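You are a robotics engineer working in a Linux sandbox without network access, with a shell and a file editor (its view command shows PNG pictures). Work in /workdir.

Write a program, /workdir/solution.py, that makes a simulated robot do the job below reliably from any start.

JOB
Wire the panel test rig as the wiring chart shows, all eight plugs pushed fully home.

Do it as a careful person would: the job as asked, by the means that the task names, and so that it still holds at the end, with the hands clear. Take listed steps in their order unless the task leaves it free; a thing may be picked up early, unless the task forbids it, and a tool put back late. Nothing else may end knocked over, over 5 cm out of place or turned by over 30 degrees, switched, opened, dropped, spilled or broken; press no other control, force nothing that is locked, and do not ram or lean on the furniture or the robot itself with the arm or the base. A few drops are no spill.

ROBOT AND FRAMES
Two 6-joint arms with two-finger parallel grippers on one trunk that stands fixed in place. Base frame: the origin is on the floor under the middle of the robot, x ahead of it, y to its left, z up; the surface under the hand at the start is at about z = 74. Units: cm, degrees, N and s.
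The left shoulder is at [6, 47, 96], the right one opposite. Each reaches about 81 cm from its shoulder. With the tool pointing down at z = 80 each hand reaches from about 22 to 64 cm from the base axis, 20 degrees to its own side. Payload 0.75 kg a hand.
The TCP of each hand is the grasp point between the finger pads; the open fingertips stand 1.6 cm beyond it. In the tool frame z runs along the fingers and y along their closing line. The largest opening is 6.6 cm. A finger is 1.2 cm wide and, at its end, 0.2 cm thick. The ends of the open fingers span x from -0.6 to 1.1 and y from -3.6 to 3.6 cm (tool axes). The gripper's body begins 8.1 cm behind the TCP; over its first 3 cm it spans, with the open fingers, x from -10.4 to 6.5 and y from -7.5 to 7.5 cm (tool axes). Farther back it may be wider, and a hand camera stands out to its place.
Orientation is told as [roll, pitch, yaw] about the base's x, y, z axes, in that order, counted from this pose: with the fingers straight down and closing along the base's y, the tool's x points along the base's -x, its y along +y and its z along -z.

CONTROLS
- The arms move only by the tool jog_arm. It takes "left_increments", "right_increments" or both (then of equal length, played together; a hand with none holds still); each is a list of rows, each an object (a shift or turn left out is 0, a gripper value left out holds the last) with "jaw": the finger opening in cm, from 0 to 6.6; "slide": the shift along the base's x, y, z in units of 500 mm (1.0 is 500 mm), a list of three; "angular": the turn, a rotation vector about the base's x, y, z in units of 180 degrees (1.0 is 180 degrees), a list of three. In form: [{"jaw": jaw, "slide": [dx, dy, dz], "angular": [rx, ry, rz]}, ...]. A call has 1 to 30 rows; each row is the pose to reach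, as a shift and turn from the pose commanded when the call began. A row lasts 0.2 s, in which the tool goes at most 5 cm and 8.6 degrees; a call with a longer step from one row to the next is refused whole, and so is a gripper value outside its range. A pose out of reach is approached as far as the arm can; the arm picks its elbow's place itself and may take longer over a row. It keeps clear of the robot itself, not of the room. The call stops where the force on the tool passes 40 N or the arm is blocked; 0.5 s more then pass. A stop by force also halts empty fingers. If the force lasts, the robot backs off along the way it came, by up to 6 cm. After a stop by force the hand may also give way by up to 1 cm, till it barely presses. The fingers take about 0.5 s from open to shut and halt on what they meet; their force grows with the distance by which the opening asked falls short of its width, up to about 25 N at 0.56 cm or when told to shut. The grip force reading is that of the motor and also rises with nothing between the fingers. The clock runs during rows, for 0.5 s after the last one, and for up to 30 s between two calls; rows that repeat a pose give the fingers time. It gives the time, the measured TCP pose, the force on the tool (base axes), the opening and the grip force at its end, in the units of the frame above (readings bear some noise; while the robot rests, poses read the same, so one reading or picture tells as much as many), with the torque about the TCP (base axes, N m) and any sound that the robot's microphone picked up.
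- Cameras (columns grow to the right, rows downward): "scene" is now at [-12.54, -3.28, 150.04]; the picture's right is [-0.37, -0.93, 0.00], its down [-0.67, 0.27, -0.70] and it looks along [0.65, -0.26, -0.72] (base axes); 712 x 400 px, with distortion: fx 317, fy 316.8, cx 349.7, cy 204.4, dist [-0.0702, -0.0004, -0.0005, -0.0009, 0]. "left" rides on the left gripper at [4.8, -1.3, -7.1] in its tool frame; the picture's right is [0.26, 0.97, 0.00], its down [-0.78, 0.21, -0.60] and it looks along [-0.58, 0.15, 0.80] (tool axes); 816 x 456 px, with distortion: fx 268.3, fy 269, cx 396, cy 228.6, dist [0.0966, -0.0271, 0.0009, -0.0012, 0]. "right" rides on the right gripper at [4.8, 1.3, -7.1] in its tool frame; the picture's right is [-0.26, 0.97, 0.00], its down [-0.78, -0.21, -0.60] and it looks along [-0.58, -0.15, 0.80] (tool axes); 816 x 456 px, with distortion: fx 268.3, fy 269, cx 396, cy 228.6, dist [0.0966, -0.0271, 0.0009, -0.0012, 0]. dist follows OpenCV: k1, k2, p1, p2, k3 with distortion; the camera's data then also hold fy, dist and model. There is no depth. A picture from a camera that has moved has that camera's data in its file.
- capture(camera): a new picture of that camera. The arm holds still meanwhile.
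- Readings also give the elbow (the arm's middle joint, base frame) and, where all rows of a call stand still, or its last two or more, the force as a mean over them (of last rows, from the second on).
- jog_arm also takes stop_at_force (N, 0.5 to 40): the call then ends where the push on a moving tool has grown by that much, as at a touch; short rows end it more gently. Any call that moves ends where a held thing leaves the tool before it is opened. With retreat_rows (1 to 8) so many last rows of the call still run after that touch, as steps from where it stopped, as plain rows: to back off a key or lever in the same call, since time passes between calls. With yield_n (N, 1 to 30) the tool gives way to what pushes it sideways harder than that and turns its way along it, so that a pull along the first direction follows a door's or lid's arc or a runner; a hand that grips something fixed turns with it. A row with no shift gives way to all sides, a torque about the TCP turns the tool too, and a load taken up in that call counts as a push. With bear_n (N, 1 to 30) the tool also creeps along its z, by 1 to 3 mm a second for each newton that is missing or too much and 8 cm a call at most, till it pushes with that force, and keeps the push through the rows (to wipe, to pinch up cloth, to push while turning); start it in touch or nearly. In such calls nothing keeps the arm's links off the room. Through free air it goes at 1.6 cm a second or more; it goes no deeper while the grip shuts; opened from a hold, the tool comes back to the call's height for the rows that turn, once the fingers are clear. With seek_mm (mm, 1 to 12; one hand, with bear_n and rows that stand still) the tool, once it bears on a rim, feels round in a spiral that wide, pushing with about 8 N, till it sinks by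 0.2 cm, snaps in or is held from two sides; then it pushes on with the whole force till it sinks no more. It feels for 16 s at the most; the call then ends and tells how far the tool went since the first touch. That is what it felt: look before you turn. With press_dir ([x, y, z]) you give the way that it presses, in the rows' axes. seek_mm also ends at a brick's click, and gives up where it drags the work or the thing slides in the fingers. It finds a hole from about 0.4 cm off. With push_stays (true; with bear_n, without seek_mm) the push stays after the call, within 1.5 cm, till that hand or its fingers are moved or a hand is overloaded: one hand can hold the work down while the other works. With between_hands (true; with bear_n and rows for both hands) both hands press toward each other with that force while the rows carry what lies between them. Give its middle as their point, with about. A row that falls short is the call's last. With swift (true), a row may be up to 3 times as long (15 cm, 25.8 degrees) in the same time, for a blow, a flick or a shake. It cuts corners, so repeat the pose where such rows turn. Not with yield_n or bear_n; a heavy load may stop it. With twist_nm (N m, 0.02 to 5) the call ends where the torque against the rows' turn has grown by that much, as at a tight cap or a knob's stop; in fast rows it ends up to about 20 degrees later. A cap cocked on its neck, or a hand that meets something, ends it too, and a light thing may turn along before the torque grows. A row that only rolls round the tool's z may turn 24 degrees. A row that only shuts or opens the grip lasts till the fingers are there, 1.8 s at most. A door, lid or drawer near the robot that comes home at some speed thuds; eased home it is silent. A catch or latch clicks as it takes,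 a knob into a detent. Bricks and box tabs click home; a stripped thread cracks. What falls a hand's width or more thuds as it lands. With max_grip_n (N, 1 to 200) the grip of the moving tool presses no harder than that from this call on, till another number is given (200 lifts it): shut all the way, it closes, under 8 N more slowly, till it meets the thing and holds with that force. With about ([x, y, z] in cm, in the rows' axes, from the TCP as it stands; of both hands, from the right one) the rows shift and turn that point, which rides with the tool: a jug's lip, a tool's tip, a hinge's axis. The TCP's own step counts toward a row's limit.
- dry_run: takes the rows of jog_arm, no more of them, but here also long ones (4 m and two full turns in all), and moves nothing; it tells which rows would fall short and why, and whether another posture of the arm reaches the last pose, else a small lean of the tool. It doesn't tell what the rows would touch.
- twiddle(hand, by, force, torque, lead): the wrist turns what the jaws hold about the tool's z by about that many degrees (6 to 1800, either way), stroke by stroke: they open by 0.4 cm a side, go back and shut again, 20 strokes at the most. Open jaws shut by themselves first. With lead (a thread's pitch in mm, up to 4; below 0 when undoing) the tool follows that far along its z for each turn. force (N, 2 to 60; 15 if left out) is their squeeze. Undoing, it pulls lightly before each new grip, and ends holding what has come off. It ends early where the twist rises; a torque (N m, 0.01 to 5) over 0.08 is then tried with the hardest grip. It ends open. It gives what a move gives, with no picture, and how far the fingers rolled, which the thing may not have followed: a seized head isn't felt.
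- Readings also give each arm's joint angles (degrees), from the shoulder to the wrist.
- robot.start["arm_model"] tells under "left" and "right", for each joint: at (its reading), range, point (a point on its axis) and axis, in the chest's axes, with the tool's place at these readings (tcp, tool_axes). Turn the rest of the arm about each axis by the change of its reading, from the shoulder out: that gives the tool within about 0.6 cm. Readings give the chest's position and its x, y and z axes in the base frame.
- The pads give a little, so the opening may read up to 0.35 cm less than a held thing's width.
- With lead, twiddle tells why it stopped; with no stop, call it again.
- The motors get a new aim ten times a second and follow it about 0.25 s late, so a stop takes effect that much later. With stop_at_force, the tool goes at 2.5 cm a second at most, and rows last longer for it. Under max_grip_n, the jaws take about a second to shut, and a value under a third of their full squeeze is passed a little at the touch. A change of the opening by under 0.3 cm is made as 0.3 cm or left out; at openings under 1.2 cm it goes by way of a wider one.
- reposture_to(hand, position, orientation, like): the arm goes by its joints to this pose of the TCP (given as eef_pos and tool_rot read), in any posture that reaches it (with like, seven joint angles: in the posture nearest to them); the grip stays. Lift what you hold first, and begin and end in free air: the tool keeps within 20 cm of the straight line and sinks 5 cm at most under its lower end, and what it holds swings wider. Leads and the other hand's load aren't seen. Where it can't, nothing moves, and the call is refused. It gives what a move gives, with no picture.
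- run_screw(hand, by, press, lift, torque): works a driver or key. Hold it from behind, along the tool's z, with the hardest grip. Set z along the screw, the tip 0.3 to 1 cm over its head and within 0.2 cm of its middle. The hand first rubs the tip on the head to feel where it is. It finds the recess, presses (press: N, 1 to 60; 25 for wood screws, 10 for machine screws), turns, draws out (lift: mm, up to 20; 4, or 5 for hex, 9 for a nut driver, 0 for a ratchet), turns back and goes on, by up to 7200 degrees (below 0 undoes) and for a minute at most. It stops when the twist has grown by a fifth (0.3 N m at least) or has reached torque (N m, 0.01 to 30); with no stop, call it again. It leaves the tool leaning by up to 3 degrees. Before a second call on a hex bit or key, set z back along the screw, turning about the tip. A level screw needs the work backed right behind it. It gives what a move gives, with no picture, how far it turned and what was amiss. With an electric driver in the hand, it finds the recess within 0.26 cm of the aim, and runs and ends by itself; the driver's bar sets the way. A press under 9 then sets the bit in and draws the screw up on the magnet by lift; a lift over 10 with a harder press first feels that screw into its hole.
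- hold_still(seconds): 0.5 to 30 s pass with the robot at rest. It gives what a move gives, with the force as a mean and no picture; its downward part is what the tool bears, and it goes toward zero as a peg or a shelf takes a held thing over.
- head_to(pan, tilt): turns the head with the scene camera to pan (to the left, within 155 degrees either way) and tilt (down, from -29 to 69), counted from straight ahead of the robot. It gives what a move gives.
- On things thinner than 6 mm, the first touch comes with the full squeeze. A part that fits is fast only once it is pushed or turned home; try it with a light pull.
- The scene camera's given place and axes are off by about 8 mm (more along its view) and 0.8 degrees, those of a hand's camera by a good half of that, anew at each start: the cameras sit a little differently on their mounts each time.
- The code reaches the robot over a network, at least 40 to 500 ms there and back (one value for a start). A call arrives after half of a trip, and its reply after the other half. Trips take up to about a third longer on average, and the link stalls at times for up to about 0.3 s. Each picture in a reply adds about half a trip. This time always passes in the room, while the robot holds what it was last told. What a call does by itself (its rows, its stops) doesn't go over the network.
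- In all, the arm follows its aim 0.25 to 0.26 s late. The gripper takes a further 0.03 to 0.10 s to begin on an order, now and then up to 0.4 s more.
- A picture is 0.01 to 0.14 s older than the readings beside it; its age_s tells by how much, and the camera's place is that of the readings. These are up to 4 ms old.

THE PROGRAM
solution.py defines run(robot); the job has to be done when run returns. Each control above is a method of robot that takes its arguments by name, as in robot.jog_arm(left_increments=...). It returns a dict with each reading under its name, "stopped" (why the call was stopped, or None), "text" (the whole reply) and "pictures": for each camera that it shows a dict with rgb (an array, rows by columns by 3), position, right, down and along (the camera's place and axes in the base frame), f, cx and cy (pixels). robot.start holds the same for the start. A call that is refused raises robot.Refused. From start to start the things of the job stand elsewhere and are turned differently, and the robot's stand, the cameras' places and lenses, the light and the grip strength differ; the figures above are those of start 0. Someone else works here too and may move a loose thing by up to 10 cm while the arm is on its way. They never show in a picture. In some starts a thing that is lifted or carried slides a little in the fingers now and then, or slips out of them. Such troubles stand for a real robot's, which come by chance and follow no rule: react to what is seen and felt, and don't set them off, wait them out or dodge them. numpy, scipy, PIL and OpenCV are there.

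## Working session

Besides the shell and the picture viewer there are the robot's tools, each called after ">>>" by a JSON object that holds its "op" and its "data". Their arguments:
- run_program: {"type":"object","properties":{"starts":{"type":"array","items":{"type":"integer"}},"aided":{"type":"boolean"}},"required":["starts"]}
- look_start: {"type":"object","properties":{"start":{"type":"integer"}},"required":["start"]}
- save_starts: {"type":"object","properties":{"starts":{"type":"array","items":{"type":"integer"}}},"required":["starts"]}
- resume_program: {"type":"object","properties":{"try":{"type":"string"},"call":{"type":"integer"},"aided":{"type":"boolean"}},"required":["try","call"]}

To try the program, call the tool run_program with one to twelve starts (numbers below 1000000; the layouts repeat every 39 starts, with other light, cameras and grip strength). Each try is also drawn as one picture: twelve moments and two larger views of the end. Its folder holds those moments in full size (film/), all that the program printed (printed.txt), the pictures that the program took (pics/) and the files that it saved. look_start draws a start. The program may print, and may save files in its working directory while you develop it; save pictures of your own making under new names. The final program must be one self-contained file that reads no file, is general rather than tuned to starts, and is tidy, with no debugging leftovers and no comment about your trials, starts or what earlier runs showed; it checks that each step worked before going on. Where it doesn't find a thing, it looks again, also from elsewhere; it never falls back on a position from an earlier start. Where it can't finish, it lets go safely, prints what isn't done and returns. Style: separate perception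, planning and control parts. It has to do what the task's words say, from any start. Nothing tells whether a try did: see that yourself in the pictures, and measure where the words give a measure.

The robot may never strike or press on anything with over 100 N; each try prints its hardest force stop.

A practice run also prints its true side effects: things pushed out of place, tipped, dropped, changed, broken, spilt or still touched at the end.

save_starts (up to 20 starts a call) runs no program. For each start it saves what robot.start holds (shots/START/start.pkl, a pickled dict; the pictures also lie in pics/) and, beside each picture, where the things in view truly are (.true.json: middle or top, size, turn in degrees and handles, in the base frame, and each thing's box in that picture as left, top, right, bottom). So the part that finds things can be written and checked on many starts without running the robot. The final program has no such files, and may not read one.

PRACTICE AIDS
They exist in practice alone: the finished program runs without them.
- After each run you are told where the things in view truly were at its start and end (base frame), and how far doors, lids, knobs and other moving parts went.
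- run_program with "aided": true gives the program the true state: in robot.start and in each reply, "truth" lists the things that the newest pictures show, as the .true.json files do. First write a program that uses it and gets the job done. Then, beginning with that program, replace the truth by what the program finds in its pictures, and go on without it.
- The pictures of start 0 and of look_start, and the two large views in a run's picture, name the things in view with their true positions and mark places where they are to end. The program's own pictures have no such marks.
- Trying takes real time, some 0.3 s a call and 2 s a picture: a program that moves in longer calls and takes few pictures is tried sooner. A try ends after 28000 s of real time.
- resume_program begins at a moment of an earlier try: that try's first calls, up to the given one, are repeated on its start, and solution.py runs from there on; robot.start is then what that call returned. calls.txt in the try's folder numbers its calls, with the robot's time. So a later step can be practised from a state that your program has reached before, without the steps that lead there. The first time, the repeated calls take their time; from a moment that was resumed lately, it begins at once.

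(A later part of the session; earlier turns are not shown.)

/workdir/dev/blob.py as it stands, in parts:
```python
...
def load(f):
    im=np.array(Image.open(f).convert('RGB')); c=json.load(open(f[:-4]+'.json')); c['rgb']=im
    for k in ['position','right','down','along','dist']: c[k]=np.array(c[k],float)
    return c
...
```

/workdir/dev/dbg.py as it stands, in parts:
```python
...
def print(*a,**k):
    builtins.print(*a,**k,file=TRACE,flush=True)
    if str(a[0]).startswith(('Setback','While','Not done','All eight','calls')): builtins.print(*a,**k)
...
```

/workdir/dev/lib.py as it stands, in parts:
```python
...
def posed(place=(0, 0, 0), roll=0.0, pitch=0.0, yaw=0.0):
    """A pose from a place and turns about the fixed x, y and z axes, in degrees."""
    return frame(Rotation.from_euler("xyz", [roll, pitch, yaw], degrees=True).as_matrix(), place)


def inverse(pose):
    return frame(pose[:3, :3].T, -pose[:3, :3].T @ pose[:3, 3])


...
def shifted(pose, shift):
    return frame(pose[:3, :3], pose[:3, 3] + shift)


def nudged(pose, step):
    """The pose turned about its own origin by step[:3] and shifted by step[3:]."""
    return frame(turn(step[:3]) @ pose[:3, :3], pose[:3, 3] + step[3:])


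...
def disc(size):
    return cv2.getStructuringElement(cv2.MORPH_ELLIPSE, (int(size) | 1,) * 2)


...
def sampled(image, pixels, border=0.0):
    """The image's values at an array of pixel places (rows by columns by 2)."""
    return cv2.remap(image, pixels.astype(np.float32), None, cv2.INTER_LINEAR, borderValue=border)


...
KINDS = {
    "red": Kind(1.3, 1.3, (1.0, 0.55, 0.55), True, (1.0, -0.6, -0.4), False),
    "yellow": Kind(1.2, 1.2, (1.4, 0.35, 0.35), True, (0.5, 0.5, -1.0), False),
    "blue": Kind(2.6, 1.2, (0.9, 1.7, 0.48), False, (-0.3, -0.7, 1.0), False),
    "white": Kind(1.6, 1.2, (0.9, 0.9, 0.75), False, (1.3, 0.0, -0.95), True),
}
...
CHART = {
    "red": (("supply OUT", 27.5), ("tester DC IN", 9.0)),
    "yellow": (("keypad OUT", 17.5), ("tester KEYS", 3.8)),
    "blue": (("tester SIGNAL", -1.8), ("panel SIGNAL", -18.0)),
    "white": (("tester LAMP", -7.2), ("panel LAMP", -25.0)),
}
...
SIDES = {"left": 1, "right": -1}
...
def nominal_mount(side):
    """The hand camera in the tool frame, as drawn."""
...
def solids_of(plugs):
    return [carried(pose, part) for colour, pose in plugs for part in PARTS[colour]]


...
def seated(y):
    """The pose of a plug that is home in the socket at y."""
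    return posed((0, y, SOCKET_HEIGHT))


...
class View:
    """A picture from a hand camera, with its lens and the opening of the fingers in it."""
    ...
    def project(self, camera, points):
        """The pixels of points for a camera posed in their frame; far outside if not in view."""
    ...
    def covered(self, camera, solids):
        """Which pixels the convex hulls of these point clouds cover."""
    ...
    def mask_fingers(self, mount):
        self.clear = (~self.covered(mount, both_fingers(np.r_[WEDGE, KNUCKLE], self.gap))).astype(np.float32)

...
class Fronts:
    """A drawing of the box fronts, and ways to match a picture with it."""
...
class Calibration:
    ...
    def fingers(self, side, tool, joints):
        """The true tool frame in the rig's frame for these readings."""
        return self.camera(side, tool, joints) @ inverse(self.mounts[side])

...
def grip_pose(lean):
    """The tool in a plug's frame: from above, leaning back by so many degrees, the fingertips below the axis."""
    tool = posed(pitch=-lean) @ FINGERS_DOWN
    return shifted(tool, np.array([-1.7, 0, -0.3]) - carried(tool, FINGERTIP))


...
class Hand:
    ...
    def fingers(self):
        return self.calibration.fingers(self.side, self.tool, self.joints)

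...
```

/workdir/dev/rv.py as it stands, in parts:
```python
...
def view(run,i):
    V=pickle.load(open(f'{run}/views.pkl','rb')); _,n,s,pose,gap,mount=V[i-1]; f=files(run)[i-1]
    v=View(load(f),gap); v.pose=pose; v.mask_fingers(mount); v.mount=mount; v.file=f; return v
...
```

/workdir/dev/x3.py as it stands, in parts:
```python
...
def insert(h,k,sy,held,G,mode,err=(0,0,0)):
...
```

>>> {"op": "run_program", "data": {"starts": [180,183,198,201,202,203,206,217]}}

```text
start 180: the program ran to its end; ended at 616 s after 361 calls; force stops 0; side effects: none; picture: runs/041_start180/film.png
truly, at the start (base frame, cm): blue signal lead middle [24.8, 11.0, 75.3]; blue plug middle [35.0, 15.4, 75.6], turned -90.0 degrees; blue plug middle [35.0, 6.4, 75.6], turned -90.0 degrees; red power lead middle [24.7, -7.1, 75.3]; red plug middle [34.9, -2.6, 75.6], turned -90.0 degrees; red plug middle [34.9, -11.6, 75.6], turned -90.0 degrees; white lamp lead middle [24.7, -25.0, 75.3]; white plug middle [34.9, -20.6, 75.6], turned -90.0 degrees; white plug middle [34.8, -29.6, 75.6], turned -90.0 degrees; yellow keypad lead middle [24.6, -43.0, 75.3]; yellow plug middle [35.1, -38.6, 75.6], turned -90.0 degrees; yellow plug middle [35.0, -47.6, 75.6], turned -90.0 degrees; panel test rig middle [33.8, -16.1, 78.3], turned -90.0 degrees; wiring chart middle [63.9, -23.0, 87.3], turned -91.0 degrees
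truly, at the end (base frame, cm): blue signal lead middle [31.7, -26.2, 76.5]; blue plug middle [41.5, -17.9, 78.2], turned -89.0 degrees; blue plug middle [41.5, -34.1, 78.2], turned -90.0 degrees; red power lead middle [32.1, 2.2, 76.4]; red plug middle [41.7, 11.4, 78.2], turned -89.0 degrees; red plug middle [41.6, -7.1, 78.2], turned -91.0 degrees; white lamp lead middle [31.8, -31.9, 76.7]; white plug middle [41.5, -23.3, 78.2], turned -90.0 degrees; white plug middle [41.4, -41.1, 78.2], turned -90.0 degrees; yellow keypad lead middle [31.7, -5.2, 76.6]; yellow plug middle [41.9, 1.4, 78.2], turned -90.0 degrees; yellow plug middle [41.8, -12.3, 78.2], turned -90.0 degrees; panel test rig middle [34.0, -16.0, 78.3], turned -90.0 degrees
All eight plugs are home.

start 183: the program ran to its end; ended at 843 s after 483 calls; force stops 0; side effects: none; picture: runs/041_start183/film.png
truly, at the start (base frame, cm): blue signal lead middle [24.0, 10.6, 75.3]; blue plug middle [34.0, 15.3, 75.6], turned -89.0 degrees; blue plug middle [34.3, 6.3, 75.6], turned -88.0 degrees; red power lead middle [24.4, -7.4, 75.3]; red plug middle [34.5, -2.7, 75.6], turned -89.0 degrees; red plug middle [34.7, -11.7, 75.6], turned -88.0 degrees; white lamp lead middle [24.9, -25.4, 75.3]; white plug middle [35.0, -20.6, 75.6], turned -89.0 degrees; white plug middle [35.2, -29.6, 75.6], turned -88.0 degrees; yellow keypad lead middle [25.4, -43.4, 75.3]; yellow plug middle [35.7, -38.6, 75.6], turned -89.0 degrees; yellow plug middle [35.9, -47.6, 75.6], turned -88.0 degrees; panel test rig middle [33.8, -16.2, 78.3], turned -89.0 degrees
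truly, at the end (base frame, cm): blue signal lead middle [32.6, -26.6, 76.5]; blue plug middle [42.1, -17.9, 78.2], turned -88.0 degrees; blue plug middle [42.7, -34.1, 78.2], turned -88.0 degrees; red power lead middle [31.8, 1.7, 76.4]; red plug middle [40.9, 11.3, 78.2], turned -87.0 degrees; red plug middle [41.7, -7.1, 78.2], turned -88.0 degrees; white lamp lead middle [33.0, -32.3, 76.7]; white plug middle [42.3, -23.3, 78.2], turned -88.0 degrees; white plug middle [42.9, -41.1, 78.3], turned -88.0 degrees; yellow keypad lead middle [31.7, -5.7, 76.5]; yellow plug middle [41.6, 1.4, 78.2], turned -88.0 degrees; yellow plug middle [42.1, -12.3, 78.2], turned -88.0 degrees; panel test rig middle [34.5, -16.4, 78.3], turned -88.0 degrees
Setback: the white plug has slid in the fingers.
All eight plugs are home.

start 198: the program ran to its end; ended at 586 s after 348 calls; force stops 0; side effects: none; picture: runs/041_start198/film.png
truly, at the start (base frame, cm): blue signal lead middle [38.7, 4.5, 75.3]; blue plug middle [48.8, 9.0, 75.6], turned -90.0 degrees; blue plug middle [48.8, 0.0, 75.6], turned -90.0 degrees; red power lead middle [38.7, -13.5, 75.3]; red plug middle [48.9, -9.0, 75.6], turned -90.0 degrees; red plug middle [48.9, -18.0, 75.6], turned -90.0 degrees; white lamp lead middle [38.7, -31.5, 75.3]; white plug middle [48.9, -27.0, 75.6], turned -90.0 degrees; white plug middle [48.9, -36.0, 75.6], turned -90.0 degrees; yellow keypad lead middle [38.7, -49.5, 75.3]; yellow plug middle [49.1, -45.0, 75.6], turned -90.0 degrees; yellow plug middle [49.1, -54.0, 75.6], turned -90.0 degrees; panel test rig middle [47.8, -22.5, 78.3], turned -90.0 degrees
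truly, at the end (base frame, cm): blue signal lead middle [45.6, -32.9, 76.5]; blue plug middle [55.4, -24.3, 78.2], turned -89.0 degrees; blue plug middle [55.4, -40.5, 78.2], turned -90.0 degrees; red power lead middle [45.9, -4.2, 76.5]; red plug middle [55.4, 5.0, 78.2], turned -89.0 degrees; red plug middle [55.4, -13.5, 78.2], turned -91.0 degrees; white lamp lead middle [45.8, -38.4, 76.6]; white plug middle [55.4, -29.7, 78.2], turned -90.0 degrees; white plug middle [55.4, -47.5, 78.2], turned -90.0 degrees; yellow keypad lead middle [45.4, -11.9, 76.6]; yellow plug middle [55.6, -5.0, 78.2], turned -90.0 degrees; yellow plug middle [55.6, -18.7, 78.2], turned -90.0 degrees; panel test rig middle [47.9, -22.5, 78.3], turned -90.0 degrees
All eight plugs are home.

start 201: the program ran to its end; ended at 635 s after 381 calls; force stops 0; side effects: none; picture: runs/041_start201/film.png
truly, at the start (base frame, cm): blue signal lead middle [38.3, 5.2, 75.3]; blue plug middle [48.5, 9.5, 75.6], turned -91.0 degrees; blue plug middle [48.4, 0.5, 75.6], turned -91.0 degrees; red power lead middle [38.0, -12.9, 75.3]; red plug middle [48.3, -8.5, 75.6], turned -91.0 degrees; red plug middle [48.2, -17.5, 75.6], turned -91.0 degrees; white lamp lead middle [37.8, -30.8, 75.3]; white plug middle [48.0, -26.5, 75.6], turned -91.0 degrees; white plug middle [47.9, -35.5, 75.6], turned -91.0 degrees; yellow keypad lead middle [37.5, -48.8, 75.3]; yellow plug middle [48.0, -44.5, 75.6], turned -91.0 degrees; yellow plug middle [47.9, -53.5, 75.6], turned -91.0 degrees; panel test rig middle [47.0, -22.0, 78.3], turned -91.0 degrees
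truly, at the end (base frame, cm): blue signal lead middle [44.9, -32.2, 76.5]; blue plug middle [54.8, -23.9, 78.2], turned -91.0 degrees; blue plug middle [54.5, -40.1, 78.2], turned -91.0 degrees; red power lead middle [45.6, -3.5, 76.5]; red plug middle [55.3, 5.4, 78.2], turned -90.0 degrees; red plug middle [55.0, -13.1, 78.2], turned -91.0 degrees; white lamp lead middle [44.9, -37.8, 76.6]; white plug middle [54.7, -29.3, 78.2], turned -91.0 degrees; white plug middle [54.4, -47.1, 78.2], turned -91.0 degrees; yellow keypad lead middle [45.1, -11.3, 76.6]; yellow plug middle [55.3, -4.6, 78.2], turned -91.0 degrees; yellow plug middle [55.1, -18.3, 78.2], turned -91.0 degrees; panel test rig middle [47.3, -22.0, 78.3], turned -91.0 degrees
All eight plugs are home.

start 202: the program ran to its end; ended at 793 s after 471 calls; force stops 0; side effects: none; picture: runs/041_start202/film.png
truly, at the start (base frame, cm): blue signal lead middle [24.9, 11.0, 75.3]; blue plug middle [35.1, 15.4, 75.6], turned -91.0 degrees; blue plug middle [35.0, 6.4, 75.6], turned -91.0 degrees; red power lead middle [24.7, -7.0, 75.3]; red plug middle [34.9, -2.6, 75.6], turned -91.0 degrees; red plug middle [34.8, -11.6, 75.6], turned -91.0 degrees; white lamp lead middle [24.5, -25.0, 75.3]; white plug middle [34.7, -20.6, 75.6], turned -91.0 degrees; white plug middle [34.6, -29.6, 75.6], turned -91.0 degrees; yellow keypad lead middle [24.2, -43.0, 75.3]; yellow plug middle [34.7, -38.6, 75.6], turned -91.0 degrees; yellow plug middle [34.6, -47.6, 75.6], turned -91.0 degrees; panel test rig middle [33.7, -16.1, 78.3], turned -91.0 degrees; wiring chart middle [62.7, -22.2, 87.3], turned -92.0 degrees
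truly, at the end (base frame, cm): blue signal lead middle [32.2, -26.4, 76.4]; blue plug middle [42.0, -18.2, 78.2], turned -90.0 degrees; blue plug middle [42.0, -34.3, 78.2], turned -90.0 degrees; red power lead middle [32.4, 1.9, 76.4]; red plug middle [41.9, 11.1, 78.2], turned -89.0 degrees; red plug middle [42.0, -7.3, 78.2], turned -90.0 degrees; white lamp lead middle [32.4, -32.2, 76.8]; white plug middle [42.0, -23.6, 78.2], turned -90.0 degrees; white plug middle [42.0, -41.3, 78.3], turned -90.0 degrees; yellow keypad lead middle [32.0, -5.6, 76.6]; yellow plug middle [42.2, 1.1, 78.2], turned -90.0 degrees; yellow plug middle [42.2, -12.5, 78.2], turned -90.0 degrees; panel test rig middle [34.4, -16.4, 78.3], turned -90.0 degrees; wiring chart middle [62.7, -22.2, 87.3], turned -92.0 degrees
All eight plugs are home.

start 203: the program ran to its end; ended at 688 s after 410 calls; force stops 1, the hardest at 40 N; side effects: none; picture: runs/041_start203/film.png
truly, at the start (base frame, cm): blue signal lead middle [37.8, 4.9, 75.3]; blue plug middle [48.0, 9.5, 75.6], turned -89.0 degrees; blue plug middle [48.1, 0.5, 75.6], turned -89.0 degrees; red power lead middle [38.1, -13.2, 75.3]; red plug middle [48.2, -8.5, 75.6], turned -89.0 degrees; red plug middle [48.4, -17.5, 75.6], turned -89.0 degrees; white lamp lead middle [38.4, -31.1, 75.3]; white plug middle [48.5, -26.5, 75.6], turned -89.0 degrees; white plug middle [48.6, -35.5, 75.6], turned -89.0 degrees; yellow keypad lead middle [38.6, -49.1, 75.3]; yellow plug middle [49.0, -44.5, 75.6], turned -89.0 degrees; yellow plug middle [49.1, -53.5, 75.6], turned -89.0 degrees; panel test rig middle [47.4, -22.0, 78.3], turned -89.0 degrees; wiring chart middle [78.4, -27.3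, 87.3], turned -98.0 degrees
truly, at the end (base frame, cm): blue signal lead middle [45.5, -32.4, 76.5]; blue plug middle [55.1, -23.7, 78.2], turned -89.0 degrees; blue plug middle [55.3, -39.9, 78.2], turned -90.0 degrees; red power lead middle [45.4, -3.7, 76.5]; red plug middle [54.8, 5.6, 78.2], turned -89.0 degrees; red plug middle [55.0, -12.9, 78.2], turned -90.0 degrees; white lamp lead middle [45.7, -37.9, 76.8]; white plug middle [55.2, -29.1, 78.2], turned -89.0 degrees; white plug middle [55.4, -46.9, 78.3], turned -90.0 degrees; yellow keypad lead middle [45.1, -11.4, 76.6]; yellow plug middle [55.1, -4.4, 78.2], turned -89.0 degrees; yellow plug middle [55.3, -18.1, 78.2], turned -89.0 degrees; panel test rig middle [47.6, -22.0, 78.3], turned -89.0 degrees
All eight plugs are home.

start 206: the program ran to its end; ended at 652 s after 354 calls; force stops 0; side effects: none; picture: runs/041_start206/film.png
truly, at the start (base frame, cm): blue signal lead middle [23.7, 14.5, 75.3]; blue plug middle [33.8, 19.0, 75.6], turned -90.0 degrees; blue plug middle [33.8, 10.0, 75.6], turned -90.0 degrees; red power lead middle [23.7, -3.5, 75.3]; red plug middle [33.9, 1.0, 75.6], turned -90.0 degrees; red plug middle [33.9, -8.0, 75.6], turned -90.0 degrees; white lamp lead middle [23.7, -21.5, 75.3]; white plug middle [33.9, -17.0, 75.6], turned -90.0 degrees; white plug middle [33.9, -26.0, 75.6], turned -90.0 degrees; yellow keypad lead middle [23.7, -39.5, 75.3]; yellow plug middle [34.1, -35.0, 75.6], turned -90.0 degrees; yellow plug middle [34.1, -44.0, 75.6], turned -90.0 degrees; panel test rig middle [32.8, -12.5, 78.3], turned -90.0 degrees; wiring chart middle [60.8, -21.2, 87.3], turned -92.0 degrees
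truly, at the end (base frame, cm): blue signal lead middle [30.7, -22.6, 76.5]; blue plug middle [40.4, -14.3, 78.2], turned -90.0 degrees; blue plug middle [40.4, -30.5, 78.2], turned -90.0 degrees; red power lead middle [30.9, 5.7, 76.4]; red plug middle [40.4, 15.0, 78.2], turned -90.0 degrees; red plug middle [40.4, -3.5, 78.2], turned -90.0 degrees; white lamp lead middle [30.8, -28.4, 76.7]; white plug middle [40.4, -19.7, 78.2], turned -90.0 degrees; white plug middle [40.4, -37.5, 78.2], turned -90.0 degrees; yellow keypad lead middle [30.5, -1.7, 76.6]; yellow plug middle [40.6, 5.0, 78.2], turned -90.0 degrees; yellow plug middle [40.7, -8.7, 78.2], turned -90.0 degrees; panel test rig middle [32.9, -12.5, 78.3], turned -90.0 degrees; wiring chart middle [60.8, -21.2, 87.3], turned -92.0 degrees
All eight plugs are home.

start 217: the program ran to its end; ended at 646 s after 355 calls; force stops 0; side effects: none; picture: runs/041_start217/film.png
truly, at the start (base frame, cm): blue signal lead middle [23.7, 14.5, 75.3]; blue plug middle [33.8, 19.0, 75.6], turned -90.0 degrees; blue plug middle [33.8, 10.0, 75.6], turned -90.0 degrees; red power lead middle [23.7, -3.5, 75.3]; red plug middle [33.9, 1.0, 75.6], turned -90.0 degrees; red plug middle [33.9, -8.0, 75.6], turned -90.0 degrees; white lamp lead middle [23.7, -21.5, 75.3]; white plug middle [33.8, -17.0, 75.6], turned -90.0 degrees; white plug middle [33.8, -26.0, 75.6], turned -90.0 degrees; yellow keypad lead middle [23.7, -39.5, 75.3]; yellow plug middle [34.1, -35.0, 75.6], turned -90.0 degrees; yellow plug middle [34.1, -44.0, 75.6], turned -90.0 degrees; panel test rig middle [32.8, -12.5, 78.3], turned -90.0 degrees; wiring chart middle [63.8, -16.0, 87.3], turned -89.0 degrees
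truly, at the end (base frame, cm): blue signal lead middle [30.7, -22.8, 76.5]; blue plug middle [40.4, -14.3, 78.2], turned -90.0 degrees; blue plug middle [40.4, -30.5, 78.2], turned -90.0 degrees; red power lead middle [30.9, 5.7, 76.4]; red plug middle [40.4, 15.0, 78.2], turned -90.0 degrees; red plug middle [40.4, -3.5, 78.2], turned -90.0 degrees; white lamp lead middle [30.8, -28.4, 76.7]; white plug middle [40.4, -19.7, 78.2], turned -90.0 degrees; white plug middle [40.4, -37.5, 78.2], turned -90.0 degrees; yellow keypad lead middle [30.5, -1.7, 76.6]; yellow plug middle [40.6, 5.0, 78.2], turned -90.0 degrees; yellow plug middle [40.6, -8.7, 78.2], turned -90.0 degrees; panel test rig middle [32.9, -12.5, 78.3], turned -90.0 degrees
All eight plugs are home.
```

```bash
cd /workdir && ls runs/041_start203 | head; grep -n -i -E "force|stop" runs/041_start203/calls.txt | head -20; sed -n 1,6p runs/041_start203/calls.txt | cut -c1-220; cat runs/041_start203/printed.txt
```

```text
calls.txt
film
film.png
pics
printed.txt
solution.py
1 2.6 s jog_arm
2 5.4 s jog_arm
3 5.5 s capture
4 7.8 s jog_arm
5 7.9 s capture
6 14.9 s jog_arm
All eight plugs are home.
```

View /workdir/runs/041_start203/film.png

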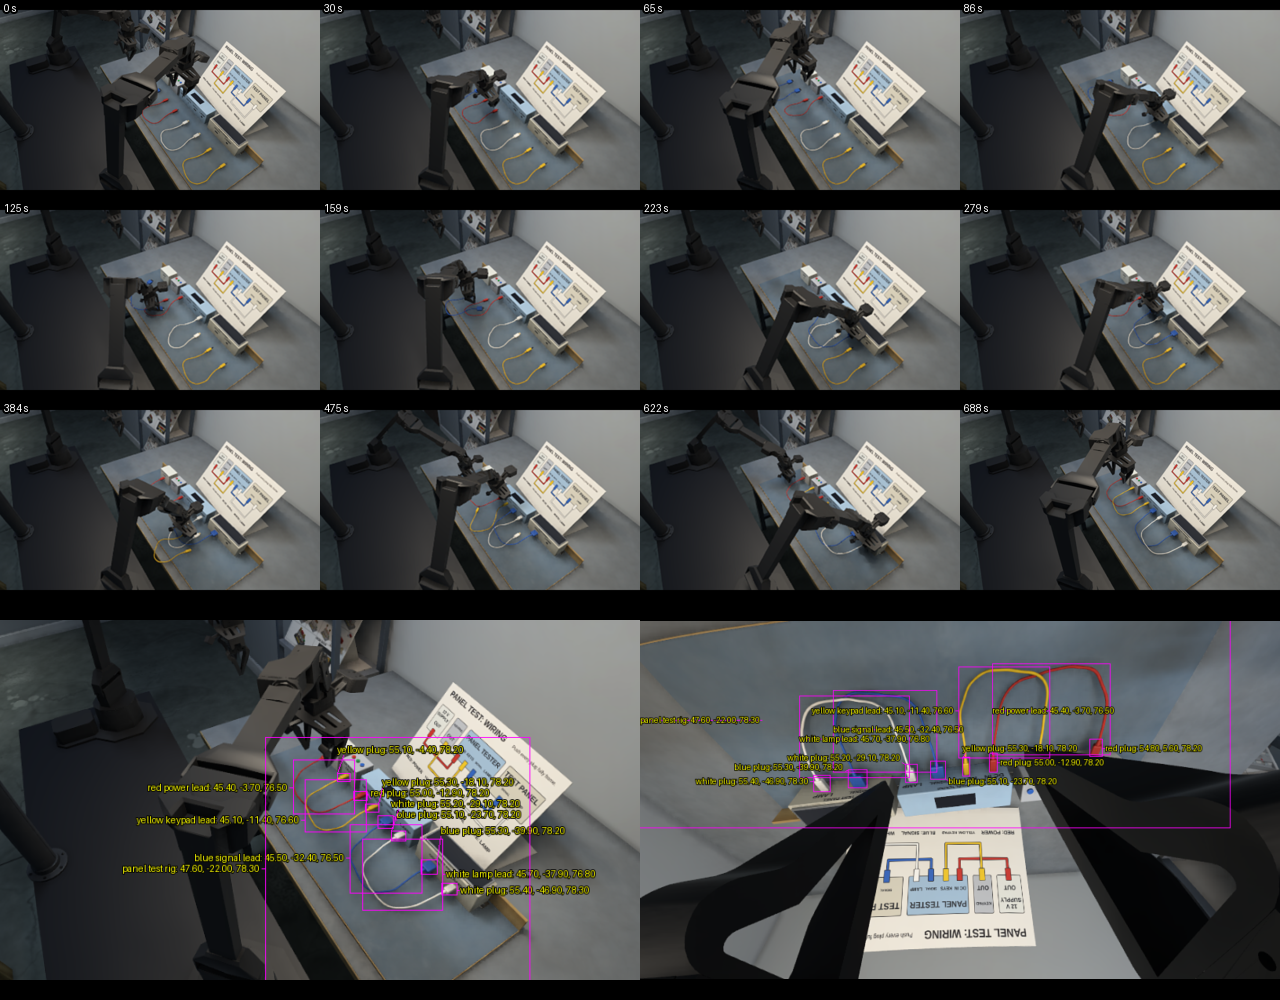

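>>> {"op": "run_program", "data": {"starts": [170,171,172,173,174,175,176,177]}}

```text
start 170: the program ran to its end; ended at 570 s after 344 calls; force stops 0; side effects: none; picture: runs/042_start170/film.png
truly, at the start (base frame, cm): blue signal lead middle [33.7, 24.5, 75.3]; blue plug middle [43.8, 29.0, 75.6], turned -90.0 degrees; blue plug middle [43.8, 20.0, 75.6], turned -90.0 degrees; red power lead middle [33.7, 6.5, 75.3]; red plug middle [43.9, 11.0, 75.6], turned -90.0 degrees; red plug middle [43.9, 2.0, 75.6], turned -90.0 degrees; white lamp lead middle [33.7, -11.5, 75.3]; white plug middle [43.8, -7.0, 75.6], turned -90.0 degrees; white plug middle [43.8, -16.0, 75.6], turned -90.0 degrees; yellow keypad lead middle [33.7, -29.5, 75.3]; yellow plug middle [44.1, -25.0, 75.6], turned -90.0 degrees; yellow plug middle [44.1, -34.0, 75.6], turned -90.0 degrees; panel test rig middle [42.8, -2.5, 78.3], turned -90.0 degrees; wiring chart middle [72.5, -5.0, 87.3], turned -90.0 degrees
truly, at the end (base frame, cm): blue signal lead middle [40.6, -12.7, 76.5]; blue plug middle [50.4, -4.3, 78.2], turned -90.0 degrees; blue plug middle [50.4, -20.5, 78.2], turned -90.0 degrees; red power lead middle [40.9, 15.7, 76.4]; red plug middle [50.4, 25.0, 78.2], turned -90.0 degrees; red plug middle [50.4, 6.5, 78.2], turned -90.0 degrees; white lamp lead middle [40.8, -18.4, 76.6]; white plug middle [50.4, -9.7, 78.2], turned -90.0 degrees; white plug middle [50.4, -27.5, 78.2], turned -90.0 degrees; yellow keypad lead middle [40.5, 8.1, 76.5]; yellow plug middle [50.6, 15.0, 78.2], turned -90.0 degrees; yellow plug middle [50.6, 1.3, 78.2], turned -90.0 degrees; panel test rig middle [42.8, -2.5, 78.3], turned -90.0 degrees
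All eight plugs are home.

start 171: the program ran to its end; ended at 964 s after 522 calls; force stops 0; side effects: none; picture: runs/042_start171/film.png
truly, at the start (base frame, cm): blue signal lead middle [37.8, 4.6, 75.3]; blue plug middle [47.9, 9.3, 75.6], turned -89.0 degrees; blue plug middle [48.0, 0.3, 75.6], turned -89.0 degrees; red power lead middle [38.0, -13.4, 75.3]; red plug middle [48.2, -8.7, 75.6], turned -89.0 degrees; red plug middle [48.3, -17.7, 75.6], turned -89.0 degrees; white lamp lead middle [38.3, -31.4, 75.3]; white plug middle [48.4, -26.7, 75.6], turned -89.0 degrees; white plug middle [48.6, -35.7, 75.6], turned -89.0 degrees; yellow keypad lead middle [38.6, -49.4, 75.3]; yellow plug middle [49.0, -44.7, 75.6], turned -89.0 degrees; yellow plug middle [49.1, -53.7, 75.6], turned -89.0 degrees; panel test rig middle [47.3, -22.2, 78.3], turned -89.0 degrees
truly, at the end (base frame, cm): blue signal lead middle [45.3, -32.4, 76.5]; blue plug middle [55.0, -23.9, 78.2], turned -89.0 degrees; blue plug middle [55.2, -40.1, 78.2], turned -90.0 degrees; red power lead middle [45.1, -4.2, 76.4]; red plug middle [54.5, 5.4, 78.2], turned -89.0 degrees; red plug middle [54.8, -13.1, 78.2], turned -90.0 degrees; white lamp lead middle [45.6, -38.2, 76.7]; white plug middle [55.1, -29.3, 78.2], turned -89.0 degrees; white plug middle [55.3, -47.1, 78.2], turned -89.0 degrees; yellow keypad lead middle [44.8, -11.7, 76.6]; yellow plug middle [54.9, -4.6, 78.2], turned -89.0 degrees; yellow plug middle [55.1, -18.3, 78.2], turned -89.0 degrees; panel test rig middle [47.4, -22.2, 78.3], turned -89.0 degrees
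Setback: the socket for the red plug is not to be made out.
Setback: the socket for the red plug is not to be made out.
Setback: the socket for the red plug is not to be made out.
All eight plugs are home.

start 172: the program ran to its end; ended at 585 s after 332 calls; force stops 0; side effects: none; picture: runs/042_start172/film.png
truly, at the start (base frame, cm): blue signal lead middle [29.8, 14.5, 75.3]; blue plug middle [40.1, 18.7, 75.6], turned -92.0 degrees; blue plug middle [39.9, 9.7, 75.6], turned -91.0 degrees; red power lead middle [29.3, -3.5, 75.3]; red plug middle [39.7, 0.7, 75.6], turned -92.0 degrees; red plug middle [39.4, -8.3, 75.6], turned -91.0 degrees; white lamp lead middle [28.9, -21.5, 75.3]; white plug middle [39.2, -17.3, 75.6], turned -92.0 degrees; white plug middle [38.9, -26.3, 75.6], turned -91.0 degrees; yellow keypad lead middle [28.4, -39.5, 75.3]; yellow plug middle [38.9, -35.3, 75.6], turned -92.0 degrees; yellow plug middle [38.7, -44.3, 75.6], turned -91.0 degrees; panel test rig middle [38.2, -12.7, 78.3], turned -92.0 degrees
truly, at the end (base frame, cm): blue signal lead middle [35.8, -23.1, 76.5]; blue plug middle [45.8, -14.8, 78.2], turned -91.0 degrees; blue plug middle [45.3, -31.0, 78.2], turned -91.0 degrees; red power lead middle [36.8, 5.5, 76.4]; red plug middle [46.5, 14.5, 78.2], turned -90.0 degrees; red plug middle [46.1, -3.9, 78.2], turned -92.0 degrees; white lamp lead middle [35.8, -28.6, 76.8]; white plug middle [45.6, -20.1, 78.2], turned -91.0 degrees; white plug middle [45.1, -37.9, 78.3], turned -92.0 degrees; yellow keypad lead middle [36.2, -2.0, 76.7]; yellow plug middle [46.5, 4.6, 78.2], turned -91.0 degrees; yellow plug middle [46.2, -9.1, 78.2], turned -92.0 degrees; panel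 test rig middle [38.3, -12.7, 78.3], turned -92.0 degrees
All eight plugs are home.

start 173: the program ran to its end; ended at 549 s after 328 calls; force stops 0; side effects: none; picture: runs/042_start173/film.png
truly, at the start (base frame, cm): blue signal lead middle [32.0, 14.2, 75.3]; blue plug middle [42.0, 18.9, 75.6], turned -89.0 degrees; blue plug middle [42.2, 9.9, 75.6], turned -89.0 degrees; red power lead middle [32.4, -3.9, 75.3]; red plug middle [42.5, 0.9, 75.6], turned -89.0 degrees; red plug middle [42.7, -8.1, 75.6], turned -89.0 degrees; white lamp lead middle [32.7, -21.8, 75.3]; white plug middle [42.8, -17.1, 75.6], turned -89.0 degrees; white plug middle [43.0, -26.1, 75.6], turned -89.0 degrees; yellow keypad lead middle [33.1, -39.8, 75.3]; yellow plug middle [43.5, -35.1, 75.6], turned -89.0 degrees; yellow plug middle [43.7, -44.1, 75.6], turned -89.0 degrees; panel test rig middle [41.7, -12.6, 78.3], turned -89.0 degrees; wiring chart middle [73.9, -9.8, 87.3], turned -86.0 degrees
truly, at the end (base frame, cm): blue signal lead middle [39.8, -22.8, 76.5]; blue plug middle [49.3, -14.3, 78.2], turned -88.0 degrees; blue plug middle [49.7, -30.4, 78.2], turned -89.0 degrees; red power lead middle [39.4, 5.6, 76.4]; red plug middle [48.7, 15.0, 78.2], turned -88.0 degrees; red plug middle [49.1, -3.5, 78.2], turned -89.0 degrees; white lamp lead middle [40.0, -28.6, 76.7]; white plug middle [49.4, -19.7, 78.2], turned -89.0 degrees; white plug middle [49.9, -37.5, 78.2], turned -89.0 degrees; yellow keypad lead middle [39.1, -2.0, 76.7]; yellow plug middle [49.2, 5.0, 78.2], turned -89.0 degrees; yellow plug middle [49.5, -8.7, 78.2], turned -89.0 degrees; panel test rig middle [41.8, -12.6, 78.3], turned -89.0 degrees
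All eight plugs are home.

start 174: the program ran to its end; ended at 575 s after 338 calls; force stops 0; side effects: none; picture: runs/042_start174/film.png
truly, at the start (base frame, cm): blue signal lead middle [28.7, 14.5, 75.3]; blue plug middle [38.8, 19.0, 75.6], turned -90.0 degrees; blue plug middle [38.8, 10.0, 75.6], turned -90.0 degrees; red power lead middle [28.7, -3.5, 75.3]; red plug middle [38.9, 1.0, 75.6], turned -90.0 degrees; red plug middle [38.9, -8.0, 75.6], turned -90.0 degrees; white lamp lead middle [28.7, -21.5, 75.3]; white plug middle [38.8, -17.0, 75.6], turned -90.0 degrees; white plug middle [38.8, -26.0, 75.6], turned -90.0 degrees; yellow keypad lead middle [28.7, -39.5, 75.3]; yellow plug middle [39.1, -35.0, 75.6], turned -90.0 degrees; yellow plug middle [39.1, -44.0, 75.6], turned -90.0 degrees; panel test rig middle [37.8, -12.5, 78.3], turned -90.0 degrees
truly, at the end (base frame, cm): blue signal lead middle [35.6, -22.6, 76.5]; blue plug middle [45.4, -14.3, 78.2], turned -90.0 degrees; blue plug middle [45.4, -30.5, 78.2], turned -91.0 degrees; red power lead middle [35.9, 5.7, 76.4]; red plug middle [45.4, 15.0, 78.2], turned -89.0 degrees; red plug middle [45.4, -3.5, 78.2], turned -90.0 degrees; white lamp lead middle [35.8, -28.4, 76.6]; white plug middle [45.4, -19.7, 78.2], turned -90.0 degrees; white plug middle [45.4, -37.5, 78.2], turned -90.0 degrees; yellow keypad lead middle [35.5, -1.9, 76.6]; yellow plug middle [45.6, 5.0, 78.2], turned -90.0 degrees; yellow plug middle [45.6, -8.7, 78.2], turned -90.0 degrees; panel test rig middle [37.8, -12.5, 78.3], turned -90.0 degrees
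All eight plugs are home.

start 175: the program ran to its end; ended at 660 s after 389 calls; force stops 0; side effects: none; picture: runs/042_start175/film.png
truly, at the start (base frame, cm): blue signal lead middle [40.7, 6.0, 75.3]; blue plug middle [50.8, 10.5, 75.6], turned -90.0 degrees; blue plug middle [50.9, 1.5, 75.6], turned -90.0 degrees; red power lead middle [40.7, -12.0, 75.3]; red plug middle [50.9, -7.5, 75.6], turned -90.0 degrees; red plug middle [50.9, -16.5, 75.6], turned -90.0 degrees; white lamp lead middle [40.8, -30.0, 75.3]; white plug middle [50.9, -25.5, 75.6], turned -90.0 degrees; white plug middle [50.9, -34.5, 75.6], turned -90.0 degrees; yellow keypad lead middle [40.8, -48.0, 75.3]; yellow plug middle [51.2, -43.5, 75.6], turned -90.0 degrees; yellow plug middle [51.2, -52.5, 75.6], turned -90.0 degrees; panel test rig middle [49.9, -21.0, 78.3], turned -90.0 degrees
truly, at the end (base frame, cm): blue signal lead middle [47.7, -31.5, 76.5]; blue plug middle [57.5, -22.8, 78.2], turned -90.0 degrees; blue plug middle [57.5, -39.0, 78.2], turned -90.0 degrees; red power lead middle [47.9, -2.9, 76.3]; red plug middle [57.4, 6.5, 78.1], turned -90.0 degrees; red plug middle [57.5, -12.0, 78.2], turned -90.0 degrees; white lamp lead middle [47.8, -36.9, 76.6]; white plug middle [57.4, -28.2, 78.2], turned -90.0 degrees; white plug middle [57.5, -46.0, 78.2], turned -90.0 degrees; yellow keypad lead middle [47.5, -10.4, 76.7]; yellow plug middle [57.7, -3.5, 78.2], turned -90.0 degrees; yellow plug middle [57.7, -17.2, 78.2], turned -90.0 degrees; panel test rig middle [49.9, -21.0, 78.3], turned -90.0 degrees; wiring chart middle [77.9, -20.9, 87.3], turned -92.0 degrees
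All eight plugs are home.

start 176: the program ran to its end; ended at 653 s after 352 calls; force stops 0; side effects: none; picture: runs/042_start176/film.png
truly, at the start (base frame, cm): blue signal lead middle [27.1, 15.7, 75.3]; blue plug middle [37.1, 20.5, 75.6], turned -89.0 degrees; blue plug middle [37.4, 11.5, 75.6], turned -88.0 degrees; red power lead middle [27.5, -2.3, 75.3]; red plug middle [37.6, 2.5, 75.6], turned -89.0 degrees; red plug middle [37.9, -6.5, 75.6], turned -88.0 degrees; white lamp lead middle [28.0, -20.3, 75.3]; white plug middle [38.1, -15.5, 75.6], turned -89.0 degrees; white plug middle [38.3, -24.5, 75.6], turned -88.0 degrees; yellow keypad lead middle [28.5, -38.2, 75.3]; yellow plug middle [38.8, -33.5, 75.6], turned -89.0 degrees; yellow plug middle [39.0, -42.5, 75.6], turned -88.0 degrees; panel test rig middle [36.9, -11.0, 78.3], turned -88.0 degrees; wiring chart middle [67.0, -4.7, 87.3], turned -87.0 degrees
truly, at the end (base frame, cm): blue signal lead middle [35.0, -21.3, 76.5]; blue plug middle [44.6, -12.7, 78.2], turned -88.0 degrees; blue plug middle [45.0, -28.8, 78.2], turned -89.0 degrees; red power lead middle [34.5, 7.2, 76.4]; red plug middle [43.8, 16.6, 78.2], turned -88.0 degrees; red plug middle [44.3, -1.8, 78.2], turned -89.0 degrees; white lamp lead middle [35.3, -27.0, 76.6]; white plug middle [44.7, -18.0, 78.2], turned -88.0 degrees; white plug middle [45.2, -35.8, 78.2], turned -88.0 degrees; yellow keypad lead middle [34.3, -0.6, 76.5]; yellow plug middle [44.3, 6.7, 78.2], turned -88.0 degrees; yellow plug middle [44.7, -7.0, 78.2], turned -89.0 degrees; panel test rig middle [37.0, -11.0, 78.3], turned -88.0 degrees
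All eight plugs are home.

start 177: the program ran to its end; ended at 596 s after 343 calls; force stops 0; side effects: none; picture: runs/042_start177/film.png
truly, at the start (base frame, cm): blue signal lead middle [27.5, 24.2, 75.3]; blue plug middle [37.6, 28.8, 75.6], turned -90.0 degrees; blue plug middle [37.7, 19.8, 75.6], turned -90.0 degrees; red power lead middle [27.5, 6.2, 75.3]; red plug middle [37.7, 10.8, 75.6], turned -90.0 degrees; red plug middle [37.7, 1.8, 75.6], turned -90.0 degrees; white lamp lead middle [27.6, -11.8, 75.3]; white plug middle [37.7, -7.2, 75.6], turned -90.0 degrees; white plug middle [37.8, -16.2, 75.6], turned -90.0 degrees; yellow keypad lead middle [27.6, -29.8, 75.3]; yellow plug middle [38.0, -25.2, 75.6], turned -90.0 degrees; yellow plug middle [38.1, -34.2, 75.6], turned -90.0 degrees; panel test rig middle [36.7, -2.7, 78.3], turned -90.0 degrees; wiring chart middle [65.9, 2.2, 87.3], turned -90.0 degrees
truly, at the end (base frame, cm): blue signal lead middle [34.6, -12.9, 76.5]; blue plug middle [44.3, -4.5, 78.2], turned -90.0 degrees; blue plug middle [44.3, -20.7, 78.2], turned -90.0 degrees; red power lead middle [34.7, 15.4, 76.4]; red plug middle [44.2, 24.7, 78.2], turned -89.0 degrees; red plug middle [44.3, 6.3, 78.2], turned -90.0 degrees; white lamp lead middle [34.7, -18.6, 76.7]; white plug middle [44.3, -9.9, 78.2], turned -90.0 degrees; white plug middle [44.3, -27.7, 78.2], turned -90.0 degrees; yellow keypad lead middle [34.3, 7.8, 76.5]; yellow plug middle [44.5, 14.8, 78.2], turned -90.0 degrees; yellow plug middle [44.5, 1.1, 78.2], turned -90.0 degrees; panel test rig middle [36.7, -2.7, 78.3], turned -90.0 degrees
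All eight plugs are home.
```

```bash
cd /workdir && cat dev/sheet.py; ls runs/042_start171/pics | grep png | head -80 | tr '\n' ' '; grep -n capture runs/042_start171/calls.txt | head -80 | awk '{print $1}' | tr '\n' ' '
```

```text
import sys,glob,os
from PIL import Image, ImageDraw
d=glob.glob('runs/'+sys.argv[1]+'*')[0]
files=[f for f in sorted(glob.glob(f'{d}/pics/*.png'),key=lambda f:int(f.split('/')[-1].split('_')[0])) if '/000_' not in f]
ns=[int(a) for a in sys.argv[2:]]
h=320
W=Image.new('RGB',(816*2,h*((len(ns)+1)//2)))
for i,n in enumerate(ns):
    im=Image.open(files[n-1]).convert('RGB').crop((0,0,816,h)); ImageDraw.Draw(im).text((4,4),f'pic{n} '+os.path.basename(files[n-1]),fill=(255,255,0))
    W.paste(im,((i%2)*816,(i//2)*h))
W.save('dev/sheet.png')
000_left.png 000_right.png 000_scene.png 003_right.png 006_right.png 010_left.png 013_left.png 015_left.png 016_right.png 018_left.png 019_right.png 022_right.png 031_right.png 051_right.png 054_left.png 055_right.png 058_right.png 067_right.png 085_right.png 088_left.png 089_right.png 091_right.png 104_left.png 105_right.png 108_left.png 120_left.png 121_right.png 123_right.png 135_left.png 136_right.png 139_right.png 150_left.png 151_right.png 154_right.png 162_right.png 179_right.png 182_left.png 183_right.png 185_right.png 193_right.png 209_right.png 211_left.png 212_right.png 215_right.png 222_right.png 224_right.png 227_right.png 241_right.png 244_right.png 248_right.png 251_right.png 254_right.png 256_right.png 259_left.png 260_right.png 262_right.png 269_right.png 271_right.png 274_right.png 288_right.png 291_right.png 294_right.png 298_right.png 301_right.png 303_right.png 305_left.png 306_right.png 308_right.png 316_right.png 318_right.png 320_right.png 334_right.png 337_right.png 340_right.png 344_right.png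 347_right.png 349_right.png 351_left.png 352_right.png 354_right.png 3:3 5:5 8:8 10:10 12:12 13:13 14:14 15:15 17:17 24:24 40:40 42:42 43:43 45:45 52:52 67:67 69:69 70:70 72:72 82:82 83:83 85:85 95:95 96:96 98:98 108:108 109:109 111:111 121:121 122:122 124:124 131:131 147:147 149:149 150:150 152:152 159:159 174:174 176:176 177:177 179:179 186:186 188:188 190:190 203:203 206:206 209:209 212:212 215:215 217:217 219:219 220:220 222:222 229:229 231:231 233:233 246:246 249:249 252:252 255:255 258:258 260:260 262:262 263:263 265:265 272:272 274:274 276:276 289:289 292:292 295:295 298:298 301:301 303:303 305:305 306:306 308:308 318:318 319:319 321:321 
```

```bash
cd /workdir && python3 dev/sheet.py 042_start171 42 44 45 46 47 48 49 50
```

```text
(no output)
```

View /workdir/dev/sheet.png

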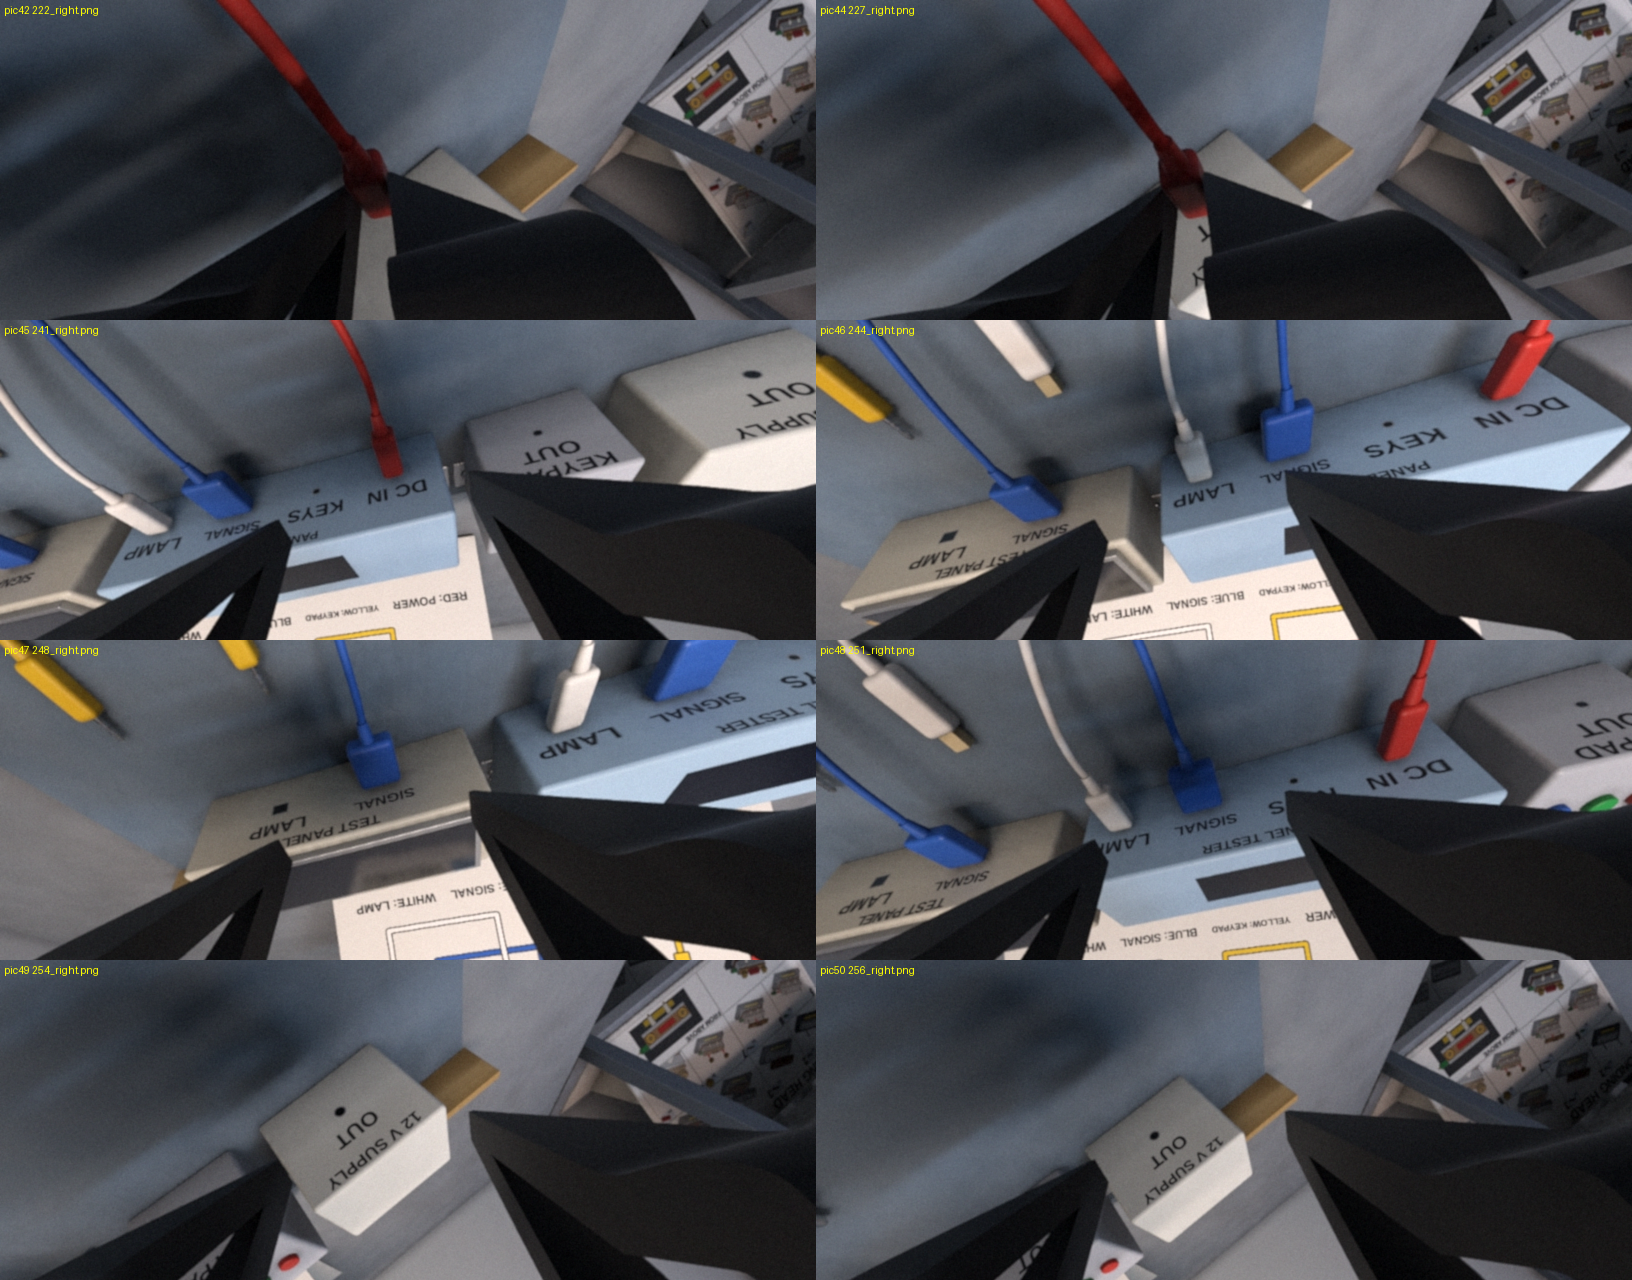

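```bash
cd /workdir && cat > dev/vantage.py <<'EOF'
import sys, json, itertools
sys.path.insert(0,'dev')
import numpy as np, cv2
from PIL import Image
from lib import *
d='runs/042_start171/pics/222_right'
pic=json.load(open(d+'.json')); pic['rgb']=np.array(Image.open(d+'.png').convert('RGB'))
F=Fronts(); L=F.levels[16]
def ink(view,mount,fingers,colour,held):
    cam=fingers@mount
    hidden=view.covered(cam,solids_of([(colour,fingers@held)]))
    usable=cv2.erode(view.clear*~hidden,disc(7),borderValue=0)
    px=view.project(cam,L.points)
    return ((sampled(usable,px)>0.99)*L.ink).sum()*L.cell**2
rng=np.random.default_rng(0)
for side,colour,end,lean,roll in [('right','red',0,30,30),('right','red',0,20,30),('right','red',0,30,15),('right','red',0,30,0),('left','red',0,30,30),('left','red',0,30,0),('left','red',0,20,0),('right','white',1,30,0),('left','white',1,30,0),('right','yellow',0,30,30),('left','yellow',1,30,30),('left','red',1,30,30)]:
    s=SIDES[side]
    seqs={'now':[(0,0,0),(-1,0,2.5),(-2,0,5)],'side':[(-1,2*s,2.5),(-1,4*s,2.5),(-1,4*s,4),(-1,7*s,4)],'up':[(0,0,2.5),(0,0,5),(0,0,7.5)]}
    out={k:[] for k in seqs}
    for t in range(6):
        mount=nudged(nominal_mount(side),np.r_[rng.normal(0,0.008,3),rng.normal(0,0.35,3)])
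        v=View(pic,KINDS[colour].width-0.1); v.mask_fingers(mount)
        goal=seated(CHART[colour][end][1])@posed(roll=-roll*s)
        held=inverse(grip_pose(lean))
        f0=shifted(goal,[-KINDS[colour].tip[0]-1.2,0,0])@grip_pose(lean)
        for k,seq in seqs.items():
            out[k].append([ink(v,mount,shifted(f0,np.array(sh,float)),colour,held) for sh in seq])
    print(side,colour,end,lean,roll,*[f"| {k} {np.round(np.min(o,0),1)}" for k,o in out.items()])
EOF
python3 dev/vantage.py
```

```text
right red 0 30 30 | now [0.9 1.2 0.2] | side [0.2 0.1 1.1 2.9] | up [0.9 0.4 1.5]
right red 0 20 30 | now [0.  0.4 0.5] | side [0. 0. 0. 2.] | up [0.6 0.2 0.3]
right red 0 30 15 | now [1.  1.  0.3] | side [0.2 0.  0.6 2.5] | up [0.8 0.2 4.6]
right red 0 30 0 | now [2.8 3.8 6.4] | side [3.5 3.3 5.6 5.9] | up [3.1 5.5 9.1]
left red 0 30 30 | now [3.5 4.4 4.1] | side [3.3 3.1 3.5 3.8] | up [4.1 3.3 4.5]
left red 0 30 0 | now [2.1 2.3 3.8] | side [2.8 2.4 3.1 2.3] | up [2.7 3.4 5.7]
left red 0 20 0 | now [2.  1.4 1. ] | side [0.7 0.6 1.5 0.3] | up [1.2 2.6 3.7]
right white 1 30 0 | now [1.8 0.5 3.3] | side [1.  1.2 3.  3.9] | up [1.2 3.  7.4]
left white 1 30 0 | now [2.3 1.1 0.2] | side [1.  1.1 0.5 0. ] | up [0.6 3.2 9.9]
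right yellow 0 30 30 | now [3.2 4.  3.4] | side [3.1 3.1 3.6 4.4] | up [4.  3.2 4.2]
left yellow 1 30 30 | now [3.7 4.8 4.7] | side [5.4 6.2 6.6 7.3] | up [5.  5.4 7.2]
left red 1 30 30 | now [6.6 6.9 7.2] | side [6.3 6.1 6.7 6.3] | up [5.9 6.8 9.1]
```

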